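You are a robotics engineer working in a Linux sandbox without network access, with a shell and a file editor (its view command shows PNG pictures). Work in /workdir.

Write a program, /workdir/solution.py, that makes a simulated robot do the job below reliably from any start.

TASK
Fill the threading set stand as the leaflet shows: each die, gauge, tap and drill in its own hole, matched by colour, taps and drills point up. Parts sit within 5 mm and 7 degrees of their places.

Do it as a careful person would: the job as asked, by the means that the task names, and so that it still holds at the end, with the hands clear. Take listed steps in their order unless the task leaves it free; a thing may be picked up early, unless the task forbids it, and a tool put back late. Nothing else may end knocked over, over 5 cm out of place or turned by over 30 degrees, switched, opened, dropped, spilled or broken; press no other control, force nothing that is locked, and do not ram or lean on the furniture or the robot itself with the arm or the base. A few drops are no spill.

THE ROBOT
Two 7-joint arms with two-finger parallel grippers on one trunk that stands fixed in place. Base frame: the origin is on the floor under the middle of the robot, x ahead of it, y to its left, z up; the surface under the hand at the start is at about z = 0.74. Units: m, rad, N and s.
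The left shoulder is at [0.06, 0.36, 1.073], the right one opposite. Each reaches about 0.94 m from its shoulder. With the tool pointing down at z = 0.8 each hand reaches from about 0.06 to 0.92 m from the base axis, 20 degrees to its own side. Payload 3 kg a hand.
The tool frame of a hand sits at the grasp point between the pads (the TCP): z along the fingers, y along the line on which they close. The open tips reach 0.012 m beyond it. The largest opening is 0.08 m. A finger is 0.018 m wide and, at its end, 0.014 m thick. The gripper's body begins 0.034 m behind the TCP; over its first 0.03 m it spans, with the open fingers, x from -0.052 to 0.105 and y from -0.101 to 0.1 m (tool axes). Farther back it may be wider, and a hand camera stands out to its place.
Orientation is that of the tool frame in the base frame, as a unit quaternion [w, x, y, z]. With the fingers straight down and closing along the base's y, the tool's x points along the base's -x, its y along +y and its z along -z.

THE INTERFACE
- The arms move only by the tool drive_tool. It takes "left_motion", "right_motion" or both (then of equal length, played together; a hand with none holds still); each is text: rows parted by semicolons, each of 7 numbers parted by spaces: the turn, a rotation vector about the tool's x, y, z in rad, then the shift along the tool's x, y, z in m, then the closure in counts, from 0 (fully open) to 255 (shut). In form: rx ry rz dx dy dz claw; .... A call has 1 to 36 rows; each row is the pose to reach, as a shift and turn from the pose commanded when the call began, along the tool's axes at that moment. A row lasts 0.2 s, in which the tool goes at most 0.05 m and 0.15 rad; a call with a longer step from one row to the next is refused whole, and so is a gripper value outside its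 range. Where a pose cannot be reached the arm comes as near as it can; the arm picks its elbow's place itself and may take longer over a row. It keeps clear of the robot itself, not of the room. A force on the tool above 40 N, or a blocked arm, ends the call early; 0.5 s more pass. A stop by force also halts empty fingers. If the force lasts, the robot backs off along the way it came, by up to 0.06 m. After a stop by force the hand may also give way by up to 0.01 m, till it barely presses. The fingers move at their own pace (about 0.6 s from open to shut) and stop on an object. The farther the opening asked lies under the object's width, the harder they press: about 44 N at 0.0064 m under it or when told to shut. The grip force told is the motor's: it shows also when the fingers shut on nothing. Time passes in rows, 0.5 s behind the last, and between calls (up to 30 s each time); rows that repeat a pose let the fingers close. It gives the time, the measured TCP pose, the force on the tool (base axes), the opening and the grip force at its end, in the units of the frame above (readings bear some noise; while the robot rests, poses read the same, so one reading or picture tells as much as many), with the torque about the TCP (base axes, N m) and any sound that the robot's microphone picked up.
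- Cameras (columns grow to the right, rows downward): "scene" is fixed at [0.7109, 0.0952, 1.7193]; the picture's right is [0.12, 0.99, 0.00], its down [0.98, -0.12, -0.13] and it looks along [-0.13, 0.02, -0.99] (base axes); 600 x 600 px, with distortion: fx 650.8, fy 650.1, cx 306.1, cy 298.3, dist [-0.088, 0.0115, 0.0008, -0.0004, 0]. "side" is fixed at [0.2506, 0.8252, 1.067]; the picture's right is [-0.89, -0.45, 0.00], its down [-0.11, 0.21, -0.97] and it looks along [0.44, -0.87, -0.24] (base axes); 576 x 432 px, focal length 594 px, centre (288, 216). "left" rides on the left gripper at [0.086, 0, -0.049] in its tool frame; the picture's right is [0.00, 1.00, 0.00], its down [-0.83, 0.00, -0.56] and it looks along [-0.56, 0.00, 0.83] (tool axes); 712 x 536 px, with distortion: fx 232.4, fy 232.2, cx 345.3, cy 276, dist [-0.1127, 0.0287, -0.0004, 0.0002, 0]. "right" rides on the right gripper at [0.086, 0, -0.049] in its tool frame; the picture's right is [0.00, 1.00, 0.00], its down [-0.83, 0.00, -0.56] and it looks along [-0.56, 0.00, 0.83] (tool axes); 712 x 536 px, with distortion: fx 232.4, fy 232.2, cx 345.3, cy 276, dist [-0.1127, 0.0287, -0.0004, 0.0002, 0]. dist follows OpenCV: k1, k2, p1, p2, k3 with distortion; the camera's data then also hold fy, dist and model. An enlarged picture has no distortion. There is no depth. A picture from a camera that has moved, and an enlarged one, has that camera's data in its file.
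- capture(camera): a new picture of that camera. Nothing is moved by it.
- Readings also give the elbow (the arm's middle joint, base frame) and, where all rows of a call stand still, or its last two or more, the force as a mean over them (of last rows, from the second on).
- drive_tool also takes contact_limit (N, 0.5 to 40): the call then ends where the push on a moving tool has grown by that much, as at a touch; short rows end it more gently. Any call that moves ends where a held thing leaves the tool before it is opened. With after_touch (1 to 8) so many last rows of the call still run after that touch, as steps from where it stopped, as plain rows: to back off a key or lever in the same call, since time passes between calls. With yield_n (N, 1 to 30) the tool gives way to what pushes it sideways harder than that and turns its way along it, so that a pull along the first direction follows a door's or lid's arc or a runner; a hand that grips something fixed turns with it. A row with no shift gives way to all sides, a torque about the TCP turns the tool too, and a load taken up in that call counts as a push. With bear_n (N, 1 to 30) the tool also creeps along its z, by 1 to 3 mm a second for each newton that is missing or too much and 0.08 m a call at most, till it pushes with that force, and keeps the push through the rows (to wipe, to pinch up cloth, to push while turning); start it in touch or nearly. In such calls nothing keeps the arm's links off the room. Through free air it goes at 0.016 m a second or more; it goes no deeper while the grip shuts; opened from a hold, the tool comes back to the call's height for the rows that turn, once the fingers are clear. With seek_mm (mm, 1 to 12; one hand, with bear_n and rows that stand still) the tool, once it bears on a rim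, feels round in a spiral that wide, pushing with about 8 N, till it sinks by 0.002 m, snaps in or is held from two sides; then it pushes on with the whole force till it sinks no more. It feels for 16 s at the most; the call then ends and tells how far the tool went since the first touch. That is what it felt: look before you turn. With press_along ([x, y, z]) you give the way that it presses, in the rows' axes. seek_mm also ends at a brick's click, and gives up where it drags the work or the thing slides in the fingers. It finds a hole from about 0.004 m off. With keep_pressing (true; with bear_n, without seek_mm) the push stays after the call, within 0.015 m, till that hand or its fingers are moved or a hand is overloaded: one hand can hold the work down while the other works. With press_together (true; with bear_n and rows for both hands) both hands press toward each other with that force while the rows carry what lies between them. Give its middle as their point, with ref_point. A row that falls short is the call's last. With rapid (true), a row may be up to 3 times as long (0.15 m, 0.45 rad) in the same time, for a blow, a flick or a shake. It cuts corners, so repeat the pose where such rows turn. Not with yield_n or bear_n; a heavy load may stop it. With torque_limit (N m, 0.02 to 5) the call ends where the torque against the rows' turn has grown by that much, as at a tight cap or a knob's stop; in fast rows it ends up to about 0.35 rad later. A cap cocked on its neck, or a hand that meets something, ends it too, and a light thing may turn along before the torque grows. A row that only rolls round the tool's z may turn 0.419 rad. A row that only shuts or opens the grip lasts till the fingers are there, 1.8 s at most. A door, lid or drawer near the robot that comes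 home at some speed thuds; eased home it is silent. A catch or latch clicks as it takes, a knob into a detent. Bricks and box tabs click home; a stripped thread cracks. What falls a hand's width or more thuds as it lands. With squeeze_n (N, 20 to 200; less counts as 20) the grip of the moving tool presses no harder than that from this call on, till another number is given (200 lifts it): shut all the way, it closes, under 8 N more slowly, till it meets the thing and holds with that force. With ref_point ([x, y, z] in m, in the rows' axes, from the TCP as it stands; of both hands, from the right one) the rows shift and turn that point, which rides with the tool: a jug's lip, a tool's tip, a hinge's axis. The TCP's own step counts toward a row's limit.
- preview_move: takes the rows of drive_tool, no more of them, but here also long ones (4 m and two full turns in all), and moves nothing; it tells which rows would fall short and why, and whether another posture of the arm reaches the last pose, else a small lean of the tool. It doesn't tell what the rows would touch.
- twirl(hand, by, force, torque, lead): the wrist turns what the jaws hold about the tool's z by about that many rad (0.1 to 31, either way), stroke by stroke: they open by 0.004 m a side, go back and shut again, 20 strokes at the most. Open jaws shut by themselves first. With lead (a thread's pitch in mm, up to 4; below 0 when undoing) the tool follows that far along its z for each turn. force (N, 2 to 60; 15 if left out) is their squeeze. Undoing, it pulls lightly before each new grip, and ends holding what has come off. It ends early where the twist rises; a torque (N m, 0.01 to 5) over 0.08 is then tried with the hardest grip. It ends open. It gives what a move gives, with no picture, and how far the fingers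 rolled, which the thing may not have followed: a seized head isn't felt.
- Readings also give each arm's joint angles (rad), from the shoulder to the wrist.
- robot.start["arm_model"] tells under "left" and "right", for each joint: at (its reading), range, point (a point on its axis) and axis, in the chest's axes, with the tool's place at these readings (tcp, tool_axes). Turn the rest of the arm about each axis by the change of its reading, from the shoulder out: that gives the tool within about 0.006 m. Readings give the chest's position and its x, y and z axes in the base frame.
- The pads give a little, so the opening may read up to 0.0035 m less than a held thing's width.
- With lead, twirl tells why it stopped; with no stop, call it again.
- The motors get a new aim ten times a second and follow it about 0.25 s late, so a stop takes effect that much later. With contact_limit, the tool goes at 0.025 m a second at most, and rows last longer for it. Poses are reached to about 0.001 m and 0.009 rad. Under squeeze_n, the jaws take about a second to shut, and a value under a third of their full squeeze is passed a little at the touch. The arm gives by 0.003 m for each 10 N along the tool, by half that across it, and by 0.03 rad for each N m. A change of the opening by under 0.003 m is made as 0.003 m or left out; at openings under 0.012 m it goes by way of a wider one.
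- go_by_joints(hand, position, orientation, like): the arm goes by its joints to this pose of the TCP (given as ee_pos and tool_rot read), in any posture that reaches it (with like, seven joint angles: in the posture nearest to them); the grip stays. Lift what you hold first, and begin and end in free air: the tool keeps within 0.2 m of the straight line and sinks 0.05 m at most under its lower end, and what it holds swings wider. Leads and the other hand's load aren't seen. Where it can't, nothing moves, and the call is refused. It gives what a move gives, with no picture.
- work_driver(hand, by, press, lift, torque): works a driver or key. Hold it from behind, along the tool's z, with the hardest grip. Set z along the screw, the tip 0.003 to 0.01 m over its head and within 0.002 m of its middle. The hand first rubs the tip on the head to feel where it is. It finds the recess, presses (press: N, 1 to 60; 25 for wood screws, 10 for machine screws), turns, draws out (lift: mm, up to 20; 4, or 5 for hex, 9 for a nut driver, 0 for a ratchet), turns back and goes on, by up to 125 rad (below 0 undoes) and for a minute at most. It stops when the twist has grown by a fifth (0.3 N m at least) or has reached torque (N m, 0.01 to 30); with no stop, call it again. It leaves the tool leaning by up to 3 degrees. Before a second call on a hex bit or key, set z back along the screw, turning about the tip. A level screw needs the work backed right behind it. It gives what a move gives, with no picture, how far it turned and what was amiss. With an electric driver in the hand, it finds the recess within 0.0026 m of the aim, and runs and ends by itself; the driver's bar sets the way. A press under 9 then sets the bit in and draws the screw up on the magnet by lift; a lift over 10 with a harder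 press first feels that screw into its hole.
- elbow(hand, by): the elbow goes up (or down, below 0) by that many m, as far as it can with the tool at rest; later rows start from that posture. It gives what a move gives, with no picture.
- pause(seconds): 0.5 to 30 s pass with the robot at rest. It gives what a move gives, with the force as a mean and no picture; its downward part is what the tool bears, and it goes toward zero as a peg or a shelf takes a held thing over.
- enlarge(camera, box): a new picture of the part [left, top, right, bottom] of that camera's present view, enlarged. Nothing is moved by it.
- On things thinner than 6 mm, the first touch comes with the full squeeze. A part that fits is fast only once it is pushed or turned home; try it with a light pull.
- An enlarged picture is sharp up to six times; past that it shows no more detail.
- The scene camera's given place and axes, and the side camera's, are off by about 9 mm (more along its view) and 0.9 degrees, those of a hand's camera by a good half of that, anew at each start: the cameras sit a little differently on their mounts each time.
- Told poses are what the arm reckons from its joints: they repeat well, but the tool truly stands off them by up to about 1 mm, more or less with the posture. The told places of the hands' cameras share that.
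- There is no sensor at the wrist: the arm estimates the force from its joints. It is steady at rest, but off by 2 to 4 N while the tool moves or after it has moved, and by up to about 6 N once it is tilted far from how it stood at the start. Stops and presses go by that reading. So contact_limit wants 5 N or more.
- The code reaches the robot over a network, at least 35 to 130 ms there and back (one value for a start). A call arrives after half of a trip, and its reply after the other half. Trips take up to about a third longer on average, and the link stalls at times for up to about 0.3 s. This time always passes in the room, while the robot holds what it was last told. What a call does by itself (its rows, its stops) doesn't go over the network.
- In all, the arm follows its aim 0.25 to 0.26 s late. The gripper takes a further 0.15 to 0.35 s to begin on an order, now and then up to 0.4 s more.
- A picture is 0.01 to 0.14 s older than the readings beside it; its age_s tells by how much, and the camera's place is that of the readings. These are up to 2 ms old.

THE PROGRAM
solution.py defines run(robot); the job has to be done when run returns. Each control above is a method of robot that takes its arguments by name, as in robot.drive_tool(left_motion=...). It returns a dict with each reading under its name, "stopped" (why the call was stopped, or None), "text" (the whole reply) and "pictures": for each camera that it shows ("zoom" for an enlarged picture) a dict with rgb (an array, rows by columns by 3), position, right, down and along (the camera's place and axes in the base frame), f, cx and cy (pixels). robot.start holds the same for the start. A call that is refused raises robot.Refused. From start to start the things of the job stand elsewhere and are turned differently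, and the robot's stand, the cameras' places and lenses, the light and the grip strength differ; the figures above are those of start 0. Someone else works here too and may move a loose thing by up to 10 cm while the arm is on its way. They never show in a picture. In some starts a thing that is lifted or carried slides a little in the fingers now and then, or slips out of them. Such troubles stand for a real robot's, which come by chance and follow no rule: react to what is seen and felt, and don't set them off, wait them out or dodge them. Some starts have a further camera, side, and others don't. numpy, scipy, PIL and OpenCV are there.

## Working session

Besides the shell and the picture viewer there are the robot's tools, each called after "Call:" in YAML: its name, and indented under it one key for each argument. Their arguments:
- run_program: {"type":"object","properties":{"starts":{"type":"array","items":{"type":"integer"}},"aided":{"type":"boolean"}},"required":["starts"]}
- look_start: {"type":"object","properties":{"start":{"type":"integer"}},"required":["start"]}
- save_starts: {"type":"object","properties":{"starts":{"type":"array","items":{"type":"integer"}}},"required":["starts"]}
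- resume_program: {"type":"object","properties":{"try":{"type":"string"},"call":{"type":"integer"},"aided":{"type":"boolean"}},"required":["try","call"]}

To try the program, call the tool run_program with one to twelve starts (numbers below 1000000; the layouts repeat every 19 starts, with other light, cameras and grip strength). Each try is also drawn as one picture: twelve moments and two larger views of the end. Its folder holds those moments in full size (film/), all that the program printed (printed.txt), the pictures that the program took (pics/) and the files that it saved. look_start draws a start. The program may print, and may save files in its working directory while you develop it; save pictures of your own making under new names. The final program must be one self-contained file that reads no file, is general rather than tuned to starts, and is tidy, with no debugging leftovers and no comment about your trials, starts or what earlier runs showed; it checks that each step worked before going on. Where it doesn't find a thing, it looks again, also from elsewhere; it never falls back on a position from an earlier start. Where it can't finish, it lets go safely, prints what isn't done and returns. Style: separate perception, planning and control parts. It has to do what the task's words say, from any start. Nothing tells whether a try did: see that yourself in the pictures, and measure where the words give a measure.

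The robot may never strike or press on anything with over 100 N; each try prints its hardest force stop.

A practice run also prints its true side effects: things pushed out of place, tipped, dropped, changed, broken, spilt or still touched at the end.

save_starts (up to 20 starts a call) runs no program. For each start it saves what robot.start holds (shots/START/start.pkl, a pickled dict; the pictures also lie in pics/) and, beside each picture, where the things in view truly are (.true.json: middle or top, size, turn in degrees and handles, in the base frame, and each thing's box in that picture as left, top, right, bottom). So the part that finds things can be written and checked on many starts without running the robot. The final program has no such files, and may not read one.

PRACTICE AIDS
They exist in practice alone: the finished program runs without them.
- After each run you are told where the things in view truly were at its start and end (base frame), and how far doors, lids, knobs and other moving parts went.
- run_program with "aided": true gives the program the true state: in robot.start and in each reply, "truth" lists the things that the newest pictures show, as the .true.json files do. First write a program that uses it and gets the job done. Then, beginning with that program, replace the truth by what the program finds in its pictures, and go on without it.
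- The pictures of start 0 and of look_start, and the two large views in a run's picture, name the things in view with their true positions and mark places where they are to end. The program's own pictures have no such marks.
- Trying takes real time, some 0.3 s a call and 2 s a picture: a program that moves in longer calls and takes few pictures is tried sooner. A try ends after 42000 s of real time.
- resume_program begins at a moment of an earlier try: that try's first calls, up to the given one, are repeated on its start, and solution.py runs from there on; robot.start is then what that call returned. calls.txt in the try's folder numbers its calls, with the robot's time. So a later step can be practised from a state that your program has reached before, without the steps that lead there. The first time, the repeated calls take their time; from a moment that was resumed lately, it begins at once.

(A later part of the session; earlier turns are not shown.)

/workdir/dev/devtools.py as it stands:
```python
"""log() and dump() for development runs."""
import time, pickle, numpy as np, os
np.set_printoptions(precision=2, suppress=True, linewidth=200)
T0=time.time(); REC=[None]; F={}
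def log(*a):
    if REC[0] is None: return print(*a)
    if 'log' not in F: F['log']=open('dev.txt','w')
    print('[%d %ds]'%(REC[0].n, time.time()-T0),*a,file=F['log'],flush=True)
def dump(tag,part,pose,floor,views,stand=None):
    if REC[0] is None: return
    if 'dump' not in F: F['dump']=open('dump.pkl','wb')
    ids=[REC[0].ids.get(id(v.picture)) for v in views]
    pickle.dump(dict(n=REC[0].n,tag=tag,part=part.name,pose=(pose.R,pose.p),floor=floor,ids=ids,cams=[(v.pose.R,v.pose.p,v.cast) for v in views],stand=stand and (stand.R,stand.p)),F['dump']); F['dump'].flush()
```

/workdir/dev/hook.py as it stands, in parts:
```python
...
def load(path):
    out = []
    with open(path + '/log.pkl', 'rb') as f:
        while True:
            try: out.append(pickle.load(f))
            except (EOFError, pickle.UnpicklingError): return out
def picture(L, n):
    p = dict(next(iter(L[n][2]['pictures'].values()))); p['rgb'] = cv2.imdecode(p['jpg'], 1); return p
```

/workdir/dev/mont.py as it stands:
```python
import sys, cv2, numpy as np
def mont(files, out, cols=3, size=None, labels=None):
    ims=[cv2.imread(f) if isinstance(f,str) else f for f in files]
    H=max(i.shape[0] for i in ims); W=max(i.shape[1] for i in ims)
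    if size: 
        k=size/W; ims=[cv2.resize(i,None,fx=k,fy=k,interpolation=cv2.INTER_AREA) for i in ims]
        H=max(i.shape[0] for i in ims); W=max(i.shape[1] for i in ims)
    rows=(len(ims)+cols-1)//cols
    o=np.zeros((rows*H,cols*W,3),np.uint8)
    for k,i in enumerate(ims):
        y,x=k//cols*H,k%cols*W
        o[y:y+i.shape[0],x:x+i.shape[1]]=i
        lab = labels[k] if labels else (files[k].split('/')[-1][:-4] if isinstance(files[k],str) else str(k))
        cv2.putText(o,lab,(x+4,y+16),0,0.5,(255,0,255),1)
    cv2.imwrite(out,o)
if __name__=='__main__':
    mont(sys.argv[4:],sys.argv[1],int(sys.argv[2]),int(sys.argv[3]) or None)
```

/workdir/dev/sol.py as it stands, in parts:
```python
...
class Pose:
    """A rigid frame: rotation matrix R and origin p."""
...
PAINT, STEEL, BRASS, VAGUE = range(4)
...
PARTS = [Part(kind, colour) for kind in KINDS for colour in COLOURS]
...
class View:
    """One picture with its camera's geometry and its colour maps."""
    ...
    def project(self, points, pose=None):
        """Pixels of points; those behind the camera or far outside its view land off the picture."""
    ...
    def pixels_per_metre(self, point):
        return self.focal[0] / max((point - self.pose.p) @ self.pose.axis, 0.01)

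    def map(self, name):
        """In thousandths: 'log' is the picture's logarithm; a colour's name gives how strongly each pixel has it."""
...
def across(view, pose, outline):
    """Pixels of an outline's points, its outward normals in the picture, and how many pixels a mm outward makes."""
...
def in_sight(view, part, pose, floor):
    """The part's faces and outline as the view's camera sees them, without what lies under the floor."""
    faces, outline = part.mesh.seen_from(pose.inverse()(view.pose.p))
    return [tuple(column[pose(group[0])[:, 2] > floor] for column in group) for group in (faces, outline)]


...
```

```bash
cd /workdir/dev && python3 - <<'EOF'
import hook, numpy as np
np.set_printoptions(precision=2, suppress=True, linewidth=200)
L=hook.load('/workdir/runs/012_start5')
J0=np.array(L[3][2]['right_joint angles']); print(J0)
last=None
for i in list(range(3,94))+list(range(94,110)):
    n,kw,r=L[i]; J=np.round((np.array(r['right_joint angles'])-J0)*1000).astype(int)
    if last is None or (J!=last).any(): print(i,kw['right_motion'].split(';')[-1][27:],J,np.array(r['right_ee_pos'])*1000-[420,-20,880],r['right_tool_rot'],np.array(r['chest position'])*1000, r['right_wrist_force'])
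    last=J
    if i==48: print('...'); 
EOF
```

```text
[ 0.02  0.23  0.71  2.41 -0.28  0.57  1.66]
3 -0.070000 0.530000 0.200000 0 [0 0 0 0 0 0 0] [ 0.3  0.  -0.1] [0.001, 0.343, 0.939, 0.002] [  -0.     0.2 1073. ] [-0.7, -0.1, 1.9]
8 -0.000051 0.000141 0.000000 0 [ 0  2 -2 -2  0  2 -1] [ 1.1 -0.2  0. ] [0.001, 0.344, 0.939, 0.002] [  -0.1    0.2 1073. ] [-2.3, 0.4, 2.3]
9 -0.000051 0.000141 0.000000 0 [ 0  0 -2 -2  0  2  0] [ 0.9 -0.2  0.1] [0.001, 0.344, 0.939, 0.002] [  -0.1    0.2 1073. ] [-2.0, 0.3, 2.3]
14 -0.000051 0.000141 0.000000 0 [ 2  2 -2 -3 -2  2 -1] [ 1.6 -0.1  0. ] [0.001, 0.344, 0.939, 0.002] [  -0.1    0.2 1073. ] [-1.5, 0.6, 1.5]
21 -0.000051 0.000141 0.000000 0 [ 2  4 -4 -7 -4  3  0] [2.5 0.2 0.1] [0.001, 0.344, 0.939, 0.002] [  -0.     0.2 1073. ] [-1.2, 0.6, 1.5]
25 -0.000051 0.000141 0.000000 0 [ 2  6 -5 -9 -4  5 -1] [3.1 0.5 0.3] [0.001, 0.344, 0.939, 0.002] [  -0.1    0.2 1073. ] [-0.6, 1.4, 1.9]
27 -0.000051 0.000141 0.000000 0 [ 2  6 -5 -9 -4  5  0] [3.1 0.5 0.3] [0.001, 0.344, 0.939, 0.002] [  -0.1    0.2 1073. ] [-0.6, 1.3, 1.8]
28 -0.000051 0.000141 0.000000 0 [ 2  6 -5 -9 -4  5 -1] [3.1 0.5 0.3] [0.001, 0.344, 0.939, 0.002] [  -0.1    0.2 1073. ] [-0.7, 1.6, 1.9]
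29 -0.000051 0.000141 0.000000 0 [  2   7  -5 -10  -5   5  -1] [3.8 0.3 0.3] [0.001, 0.344, 0.939, 0.002] [  -0.1    0.2 1073. ] [0.1, 1.1, 0.8]
30 -0.000051 0.000141 0.000000 0 [  2   6  -5 -10  -4   5  -1] [3.6 0.4 0.4] [0.001, 0.344, 0.939, 0.002] [  -0.1    0.2 1073. ] [0.2, 1.2, 0.7]
34 0.001493 -0.004102 0.000000 0 [-1 -3  0  2  5  0 -5] [ 0.5 -1.3  0.4] [0.001, 0.344, 0.939, 0.002] [  -0.     0.2 1073. ] [0.3, 0.0, -0.1]
35 -0.000076 0.000064 0.001300 0 [ 2  0 -5  2 -2 -4 -1] [ 0.9 -1.7 -1.2] [0.001, 0.344, 0.939, 0.002] [  -0.1    0.2 1073. ] [-0.2, -1.6, 0.5]
36 -0.000076 0.000064 0.001300 0 [ 4  4 -7  2 -5 -5  0] [ 0.7 -1.5 -2.1] [0.001, 0.344, 0.939, 0.002] [  -0.2    0.2 1073. ] [-0.3, -1.5, 0.5]
37 -0.000076 0.000064 0.001300 0 [  6   9 -11   2 -11  -9   6] [ 0.9 -1.6 -3.6] [0.001, 0.344, 0.939, 0.002] [  -0.1    0.2 1073. ] [0.5, -0.4, 0.9]
38 -0.000076 0.000064 0.001300 0 [  7  11 -12   2 -14 -10   7] [ 0.8 -1.8 -4.7] [0.001, 0.344, 0.939, 0.002] [  -0.1    0.2 1073. ] [-0.7, -1.1, 0.2]
39 -0.000076 0.000064 0.001300 0 [ 11  16 -16   2 -21 -14  11] [ 0.7 -1.5 -6.3] [0.001, 0.344, 0.939, 0.002] [  -0.1    0.2 1073. ] [0.2, -0.8, 1.4]
40 -0.000076 0.000064 0.001300 0 [ 13  18 -19   2 -25 -16  14] [ 0.8 -1.5 -7.5] [0.001, 0.344, 0.939, 0.002] [  -0.1    0.2 1073. ] [-0.1, 0.1, 1.6]
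41 -0.000076 0.000064 0.001300 0 [ 14  23 -23   0 -30 -17  18] [ 1.5 -1.6 -9.1] [0.001, 0.343, 0.939, 0.002] [  -0.     0.2 1073. ] [0.3, 0.3, 2.6]
42 -0.000076 0.000064 0.001300 0 [ 18  27 -25   0 -35 -19  21] [  1.3  -1.6 -10. ] [0.001, 0.343, 0.939, 0.002] [  -0.1    0.2 1073. ] [0.0, -0.4, 1.5]
43 -0.000076 0.000064 0.001300 0 [ 20  30 -28  -2 -40 -23  25] [  1.2  -1.6 -11.4] [0.001, 0.344, 0.939, 0.002] [  -0.1    0.2 1073. ] [0.3, -0.2, 1.3]
44 -0.000076 0.000064 0.001300 0 [ 23  35 -33  -3 -46 -24  28] [  1.9  -1.4 -13.1] [0.001, 0.344, 0.939, 0.002] [  -0.1    0.2 1073. ] [-0.6, 0.8, 1.6]
45 -0.000076 0.000064 0.001300 0 [ 25  39 -35  -3 -49 -28  30] [  1.8  -1.6 -14.1] [0.001, 0.344, 0.939, 0.002] [  -0.2    0.2 1073. ] [0.3, 1.2, 1.1]
46 -0.000076 0.000064 0.001300 0 [ 27  42 -39  -3 -53 -30  33] [  1.9  -1.6 -15.1] [0.001, 0.344, 0.939, 0.002] [  -0.1    0.2 1073. ] [-0.1, 0.6, 2.1]
47 -0.000076 0.000064 0.001300 0 [ 28  48 -42  -5 -60 -31  37] [  2.3  -1.4 -16.7] [0.001, 0.344, 0.939, 0.002] [  -0.     0.2 1073. ] [-0.3, 0.9, 0.8]
48 -0.000076 0.000064 0.001300 0 [ -7  60  -9  -7 -89 -28  58] [  2.5  -1.5 -17.5] [0.001, 0.344, 0.939, 0.002] [  -0.2    0.3 1073. ] [-0.8, 0.2, -0.5]
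...
49 -0.000076 0.000064 0.001300 0 [ -3  63 -14  -7 -93 -31  60] [  2.4  -1.9 -19.3] [0.001, 0.344, 0.939, 0.002] [  -0.     0.2 1073. ] [-1.0, 0.9, 1.6]
50 -0.000076 0.000064 0.001300 0 [ -1  67 -16  -7 -96 -33  63] [  2.5  -1.5 -20.3] [0.001, 0.344, 0.939, 0.002] [  -0.1    0.2 1073. ] [-0.5, 0.5, 1.8]
51 -0.000076 0.000064 0.001300 0 [   2   70  -21   -9 -101  -37   67] [  2.5  -1.6 -21.8] [0.001, 0.344, 0.939, 0.002] [  -0.1    0.2 1073. ] [1.3, -0.2, 2.8]
52 -0.000076 0.000064 0.001300 0 [   4   74  -23   -9 -105  -38   68] [  2.4  -1.8 -22.8] [0.001, 0.344, 0.939, 0.002] [  -0.2    0.2 1073. ] [1.1, 0.0, 2.2]
53 -0.000076 0.000064 0.001300 0 [   7   79  -28  -10 -112  -40   74] [  3.2  -1.5 -24.4] [0.001, 0.344, 0.939, 0.002] [  -0.1    0.2 1073. ] [0.2, 1.1, 1.6]
54 -0.000076 0.000064 0.001300 0 [   9   82  -32  -10 -115  -42   75] [  3.1  -1.4 -25.5] [0.001, 0.344, 0.939, 0.002] [  -0.1    0.2 1073. ] [-0.5, 1.3, 1.2]
55 -0.000076 0.000064 0.001300 0 [  13   86  -35  -12 -121  -45   79] [  3.1  -1.3 -26.8] [0.001, 0.344, 0.939, 0.002] [  -0.1    0.2 1073. ] [-1.2, 0.5, 0.5]
56 -0.000076 0.000064 0.001300 0 [  14   89  -39  -12 -124  -47   81] [  3.   -1.5 -27.9] [0.001, 0.344, 0.939, 0.002] [  -0.1    0.2 1073. ] [-1.4, 0.2, 0.1]
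57 -0.000076 0.000064 0.001300 0 [  18   93  -42  -14 -129  -49   84] [  4.1  -1.6 -29.5] [0.001, 0.344, 0.939, 0.002] [  -0.     0.2 1073. ] [-1.5, 0.3, 0.6]
58 -0.000076 0.000064 0.001300 0 [  21   98  -47  -14 -135  -52   88] [  3.8  -1.5 -30.9] [0.001, 0.344, 0.939, 0.002] [  -0.     0.2 1073. ] [-0.4, 1.0, -0.2]
59 -0.000076 0.000064 0.001300 0 [  23  100  -49  -16 -138  -54   91] [  3.8  -1.5 -32.2] [0.001, 0.344, 0.939, 0.002] [  -0.1    0.2 1073. ] [-0.2, 1.4, -0.7]
60 -0.000076 0.000064 0.001300 0 [  27  105  -54  -16 -143  -56   95] [  3.8  -1.7 -33.6] [0.001, 0.344, 0.939, 0.002] [  -0.1    0.2 1073. ] [-0.8, 0.3, -0.2]
61 -0.000076 0.000064 0.001300 0 [  28  107  -56  -16 -147  -58   96] [  3.7  -1.3 -34.6] [0.001, 0.344, 0.939, 0.002] [  -0.1    0.2 1073. ] [0.0, -0.3, 1.0]
62 -0.000076 0.000064 0.001300 0 [  32  112  -61  -19 -152  -59  100] [  4.4  -1.2 -36.1] [0.001, 0.344, 0.939, 0.002] [  -0.     0.2 1073. ] [-0.8, 0.0, 1.3]
63 -0.000076 0.000064 0.001300 0 [  34  116  -65  -19 -156  -63  102] [  4.3  -1.5 -37.2] [0.001, 0.344, 0.939, 0.002] [  -0.1    0.2 1073. ] [-0.4, -0.9, 0.9]
64 0.002218 -0.001868 -0.037700 0 [-31   2  26   0 -12   2   6] [ 1.7 -1.8  0.6] [0.001, 0.344, 0.939, 0.002] [   0.2    0.1 1073. ] [-0.5, 0.4, 0.6]
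65 0.000064 0.000076 0.003000 0 [-24  13  19  -2 -25  -2  14] [ 1.5 -1.4 -2.7] [0.001, 0.344, 0.939, 0.002] [  -0.1    0.2 1073. ] [0.0, -0.1, 1.2]
66 0.000064 0.000076 -0.003000 0 [-29   4  26  -2 -12   3   6] [ 1.7 -1.6  0.4] [0.0, 0.343, 0.939, 0.002] [  -0.1    0.2 1073. ] [-0.1, 2.5, 0.9]
67 0.000064 0.000076 0.003000 0 [-22  14  17  -3 -26  -2  16] [ 1.6 -0.5 -2.5] [0.001, 0.344, 0.939, 0.002] [  -0.1    0.2 1073. ] [-0.8, -0.3, 0.4]
68 0.000064 0.000076 -0.003000 0 [-26   6  24  -3 -14   5   7] [ 1.8 -0.5  0.6] [0.001, 0.344, 0.939, 0.002] [  -0.1    0.2 1073. ] [-0.3, 0.2, 1.3]
69 0.000064 0.000076 0.003000 0 [-20  14  17  -3 -25  -2  16] [ 1.6 -0.5 -2.6] [0.001, 0.344, 0.939, 0.002] [  -0.2    0.2 1073. ] [-0.2, 0.4, 1.0]
70 0.000064 0.000076 -0.003000 0 [-26   6  23  -3 -14   5   7] [ 1.8 -0.7  0.4] [0.001, 0.344, 0.939, 0.002] [  -0.1    0.2 1073. ] [-2.8, 0.3, 0.3]
71 0.000064 0.000076 0.003000 0 [-20  14  16  -3 -25  -2  14] [ 1.5 -0.6 -2.8] [0.001, 0.344, 0.939, 0.002] [  -0.2    0.2 1073. ] [-1.7, -0.8, 1.3]
72 0.000064 0.000076 -0.003000 0 [-24   7  21  -3 -14   3   7] [ 1.8 -0.8  0. ] [0.001, 0.344, 0.939, 0.002] [  -0.1    0.2 1073. ] [-0.6, -1.2, 1.1]
73 0.000064 0.000076 0.003000 0 [-17  16  14  -5 -26  -2  16] [ 1.5  0.  -2.6] [0.001, 0.344, 0.939, 0.002] [  -0.1    0.2 1073. ] [0.2, -0.7, 1.5]
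74 0.000064 0.000076 -0.003000 0 [-22   7  19  -5 -16   3   9] [ 1.8 -0.2 -0.3] [0.001, 0.344, 0.939, 0.002] [  -0.1    0.2 1073. ] [-1.7, -0.4, 1.7]
75 0.000064 0.000076 0.003000 0 [-17  16  14  -5 -25  -2  16] [ 1.6  0.1 -2.9] [0.001, 0.344, 0.939, 0.002] [  -0.1    0.2 1073. ] [-1.0, 0.2, 2.2]
76 0.000064 0.000076 -0.003000 0 [-20   7  19  -5 -16   3   9] [ 1.6 -0.2 -0.2] [0.001, 0.344, 0.939, 0.002] [  -0.1    0.2 1073. ] [-0.8, 0.8, 0.5]
77 0.000064 0.000076 0.003000 0 [-14  18  12  -7 -26  -2  18] [ 1.5  0.7 -3.2] [0.001, 0.344, 0.939, 0.002] [  -0.1    0.2 1073. ] [-1.3, -1.8, 1.5]
78 0.000064 0.000076 -0.003000 0 [-19   7  19  -5 -14   5   9] [1.5 0.3 0.1] [0.001, 0.344, 0.939, 0.002] [  -0.1    0.2 1073. ] [-0.7, -1.7, 0.6]
79 0.000064 0.000076 0.003000 0 [-14  16  10  -7 -26  -2  18] [ 1.3  0.6 -2.9] [0.001, 0.344, 0.939, 0.002] [  -0.1    0.2 1073. ] [-1.1, -0.7, 3.1]
80 0.000064 0.000076 -0.003000 0 [-19   7  17  -5 -14   5   9] [1.5 0.5 0.1] [0.001, 0.344, 0.939, 0.002] [  -0.1    0.2 1073. ] [-0.6, 0.3, 0.9]
81 0.000064 0.000076 0.003000 0 [-10  18  10  -9 -26   0  20] [ 1.1  1.6 -2.9] [0.001, 0.343, 0.939, 0.002] [  -0.2    0.2 1073. ] [-1.5, -1.0, 1.6]
82 0.000064 0.000076 -0.003000 0 [-15   9  16  -9 -16   5  11] [1.4 1.2 0.1] [0.001, 0.344, 0.939, 0.002] [  -0.1    0.2 1073. ] [-0.7, -0.7, 0.5]
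83 0.000064 0.000076 0.003000 0 [-10  18  10  -9 -25   0  18] [ 1.2  1.6 -2.8] [0.001, 0.344, 0.939, 0.002] [  -0.1    0.2 1073. ] [-1.0, 2.6, 0.6]
84 0.000064 0.000076 -0.003000 0 [-15   7  16  -7 -12   7   9] [1.4 1.4 0.8] [0.001, 0.343, 0.939, 0.002] [  -0.2    0.2 1073. ] [-1.1, 1.4, -0.1]
85 0.000064 0.000076 0.003000 0 [-10  16   9  -9 -23   0  18] [ 1.5  1.6 -2.4] [0.001, 0.344, 0.939, 0.002] [  -0.1    0.2 1073. ] [-0.6, 0.2, 0.5]
86 0.000064 0.000076 -0.003000 0 [-14   7  16  -7 -12   7   9] [1.2 1.4 0.8] [0.0, 0.343, 0.939, 0.002] [  -0.2    0.2 1073. ] [-1.2, 0.1, 1.9]
87 0.000064 0.000076 0.003000 0 [ -8  16   9  -7 -23   0  18] [ 1.2  1.5 -2.4] [0.001, 0.344, 0.939, 0.002] [  -0.1    0.2 1073. ] [-1.1, 1.1, -0.2]
88 0.000064 0.000076 -0.003000 0 [-12   7  14  -9 -14   7  11] [1.1 1.6 0.4] [0.001, 0.343, 0.939, 0.002] [  -0.1    0.2 1073. ] [-2.0, 1.6, 0.0]
89 0.000064 0.000076 0.003000 0 [ -7  16   7  -9 -23   0  18] [ 1.3  2.  -2.4] [0.001, 0.344, 0.939, 0.001] [  -0.1    0.2 1073. ] [-0.3, 1.6, 2.0]
90 0.000064 0.000076 -0.003000 0 [-10   9  12  -9 -14   5  13] [ 1.2  1.7 -0.1] [0.001, 0.344, 0.939, 0.001] [  -0.1    0.2 1073. ] [-0.8, 1.5, 0.5]
91 0.000064 0.000076 0.003000 0 [ -5  18   7 -10 -23   0  20] [ 1.   2.8 -2.6] [0.001, 0.344, 0.939, 0.001] [  -0.1    0.2 1073. ] [0.3, -0.4, 2.9]
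92 0.000064 0.000076 -0.003000 0 [ -8   9  12  -9 -14   5  13] [1.2 2.3 0.4] [0.001, 0.344, 0.939, 0.001] [  -0.1    0.2 1073. ] [-1.6, -0.8, 2.0]
93 0.000064 0.000076 0.003000 0 [ -3  18   5 -10 -23   0  20] [ 1.1  2.6 -2.6] [0.001, 0.344, 0.939, 0.001] [  -0.1    0.2 1073. ] [-1.6, 0.7, 1.5]
94 -0.002049 -0.002238 -0.007000 0 [-19  -7  19  -2   7   9  -7] [ 1.6 -0.8  3.3] [0.001, 0.344, 0.939, 0.001] [   0.1    0.2 1073. ] [-0.3, 0.1, 0.2]
95 0.000000 0.000000 0.004000 0 [-14   2  12  -2  -5   3   2] [ 0.8 -0.4  0.6] [0.001, 0.343, 0.939, 0.002] [  -0.1    0.2 1073. ] [-0.3, 0.0, 0.6]
96 -0.000241 0.000513 -0.004000 0 [-17  -7  17  -5   7  12  -7] [1.8 0.1 4.5] [0.001, 0.344, 0.939, 0.002] [  -0.2    0.2 1073. ] [0.0, 0.6, 1.8]
97 0.000000 0.000000 0.004000 0 [-12   4  10  -5  -7   5   2] [2.2 0.  0.8] [0.0, 0.343, 0.939, 0.002] [  -0.1    0.2 1073. ] [-1.1, -1.0, 0.7]
98 0.001065 -0.000561 -0.004000 0 [-15  -8  17   0   8   9  -5] [ 0.4 -0.3  3.6] [0.001, 0.344, 0.939, 0.002] [  -0.1    0.2 1073. ] [-1.1, -0.9, 1.8]
99 0.000000 0.000000 0.004000 0 [-10   0  10   0  -4   2   2] [ 0.4 -0.2  0.6] [0.001, 0.343, 0.939, 0.002] [  -0.1    0.2 1073. ] [-0.6, -1.1, 0.4]
100 -0.001030 0.001633 -0.004000 0 [-14  -5  16  -7   7  12  -5] [2.2 0.8 4.3] [0.0, 0.344, 0.939, 0.002] [  -0.     0.2 1073. ] [-0.2, -0.4, -0.1]
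101 0.000000 0.000000 0.004000 0 [-7  6  7 -9 -9  5  4] [2.2 1.  0.5] [0.001, 0.343, 0.939, 0.002] [  -0.1    0.2 1073. ] [-1.6, 0.5, 2.7]
102 0.000110 -0.002986 -0.004000 0 [-17 -14  17   4  14   7 -12] [ 0.1 -1.7  4. ] [0.001, 0.344, 0.939, 0.002] [  -0.     0.2 1073. ] [0.2, 0.3, 0.7]
103 0.000000 0.000000 0.004000 0 [-10  -1   9   4  -2   0  -1] [ 0.1 -1.5  0.2] [0.001, 0.343, 0.939, 0.002] [  -0.     0.2 1073. ] [-1.6, 1.3, 1.5]
104 0.000780 0.001051 -0.004000 0 [-14 -12  16   0  14  10  -8] [ 0.2 -0.2  4.8] [0.0, 0.344, 0.939, 0.001] [  -0.1    0.2 1073. ] [-2.1, -0.3, 0.6]
105 0.000000 0.000000 0.004000 0 [-5  2  5  0 -5  0  2] [ 0.3 -0.1 -0.2] [0.001, 0.343, 0.939, 0.002] [  -0.1    0.2 1073. ] [-1.0, 0.9, 1.0]
106 0.001134 -0.001295 -0.004000 0 [-10 -12  14   2  14   7  -7] [-0.8 -0.2  3.8] [0.001, 0.344, 0.939, 0.002] [  -0.1    0.2 1073. ] [-0.1, -0.8, -0.5]
107 0.000000 0.000000 0.004000 0 [-5 -3  7  4  0 -2  2] [-1.5  0.   0.3] [0.001, 0.343, 0.939, 0.002] [  -0.1    0.2 1073. ] [-1.7, 0.6, -0.1]
108 -0.001156 0.000302 -0.004000 0 [-12 -14  14   4  15   7 -12] [-0.4 -1.2  3.9] [0.001, 0.344, 0.939, 0.002] [  -0.     0.2 1073. ] [1.4, 0.1, 0.3]
109 0.000000 0.000000 0.004000 0 [-5 -3  5  4  0 -2 -1] [-0.4 -1.1  0.2] [0.001, 0.343, 0.939, 0.002] [  -0.2    0.2 1073. ] [-1.8, -0.9, 1.3]
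```

```bash
cd /workdir/dev && cat > dv.py <<'EOF'
"""View dumps: dv.py RUN n1 n2 ..."""
import sys,pickle,hook
from sol import *
from mont import mont
np.set_printoptions(precision=2, suppress=True, linewidth=200)
BY={p.name:p for p in PARTS}
def dumps(run):
    out=[]
    with open(f'/workdir/runs/{run}/dump.pkl','rb') as f:
        while True:
            try: out.append(pickle.load(f))
            except EOFError: return out
def vws(L,d):
    out=[]
    for n,(R,p,cast) in zip(d['ids'],d['cams']):
        v=View(hook.picture(L,n),None,cast); v.pose=Pose(R,p); out.append(v)
    return out
def draw(v,part,pose,floor=0,img=None,stand=None):
    img=v.rgb[:,:,::-1].copy() if img is None else img
    f,o=in_sight(v,part,pose,floor); px,n,_=across(v,pose,o)
    for p,k in zip(px,o[3]): cv2.circle(img,tuple(np.int32(np.clip(p,-999,9999)*16)),12,(255,0,255) if k==PAINT else (255,255,0),-1,cv2.LINE_AA,4)
    if stand:
        a=np.radians(np.arange(0,360,10)); c=np.c_[np.cos(a),np.sin(a),0*a]
        for q in PARTS:
            for p in v.project(stand(q.hole+q.ring_radius*c)): cv2.circle(img,tuple(np.int32(np.clip(p,-999,9999)*16)),10,(0,0,0),-1,cv2.LINE_AA,4)
    return img
if __name__=='__main__':
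    run=sys.argv[1]; L=hook.load('/workdir/runs/'+run); ims=[]; labs=[]
    for d in dumps(run):
        if d['n'] in map(int,sys.argv[2:]):
            V=vws(L,d)
            for v in V[-2:] if d['tag']=='work' else V:
                ims.append(draw(v,BY[d['part']],Pose(*d['pose']),d['floor'],stand=d['stand'] and Pose(*d['stand']))); labs.append(f"{d['n']} {d['tag']}")
    mont(ims,'/workdir/v/a.png',3 if len(ims)>4 else 2,640 if len(ims)>4 else None,labs)
EOF
python3 dv.py 010_start5 2256 2265 2291 2367 146
```

```text
(no output)
```

View /workdir/v/a.png

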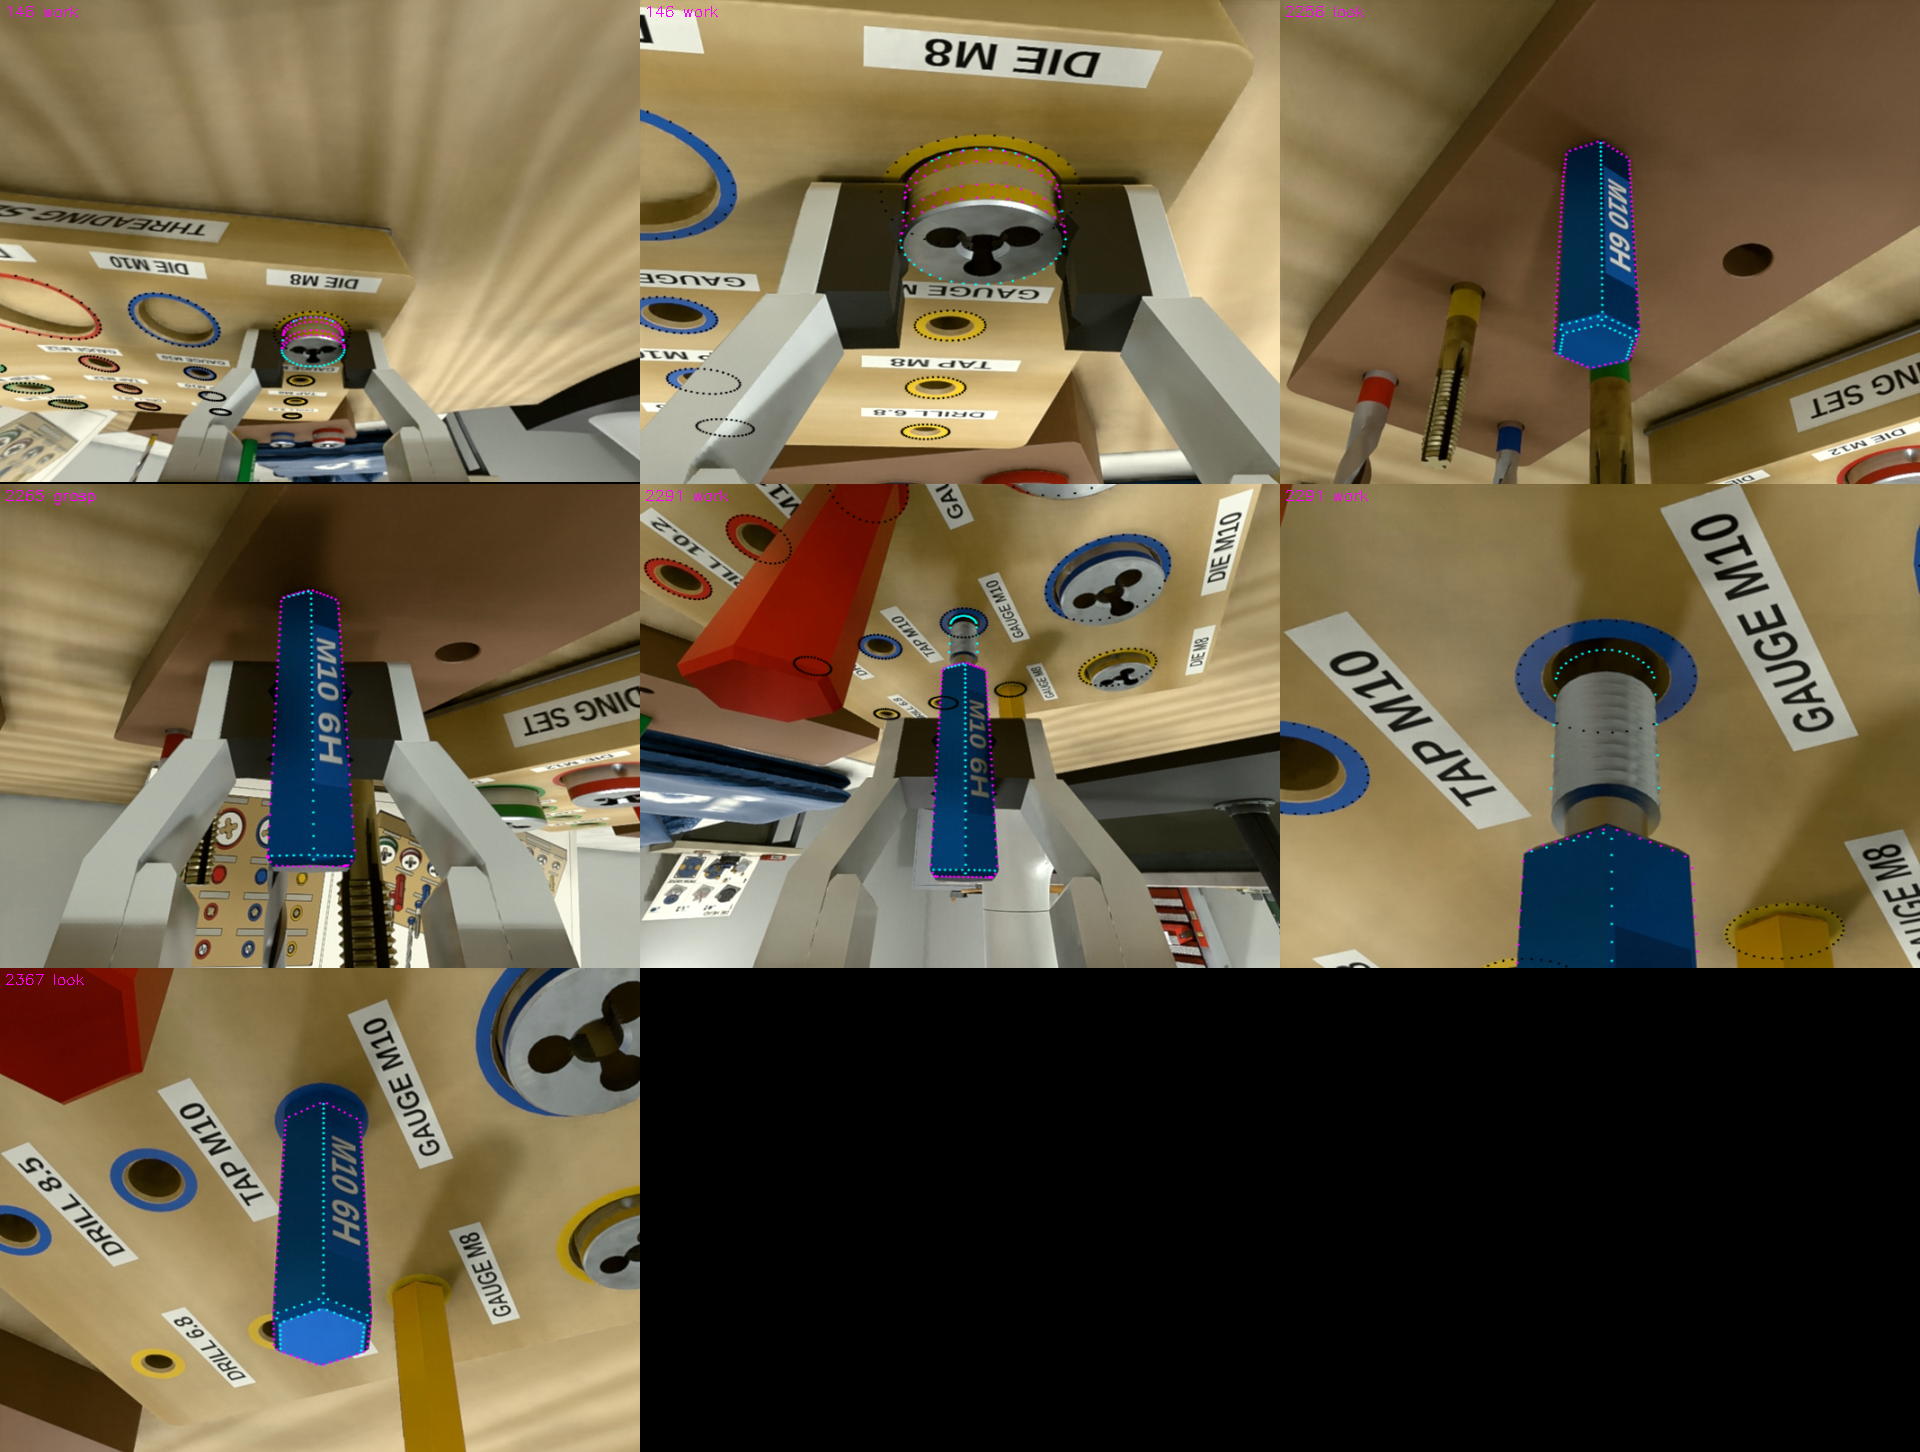

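```bash
cd /workdir/dev && python3 - <<'EOF'
from dv import *
import sol
D=pickle.load(open('/workdir/runs/009_start1/parts.pkl','rb'))
ims=[];labs=[]
for name,h,aim,up,v,v2,own,v3 in D:
    if name in('blue die','blue tap','yellow drill') or 'die' in name: continue
    ims.append(v2.rgb[100:440,200:520,::-1]); labs.append(name+' %.1f px/mm'%(v2.pixels_per_metre(aim.p)/1000))
mont(ims,'/workdir/v/a.png',5,384,labs)
EOF
```

```text
(no output)
```

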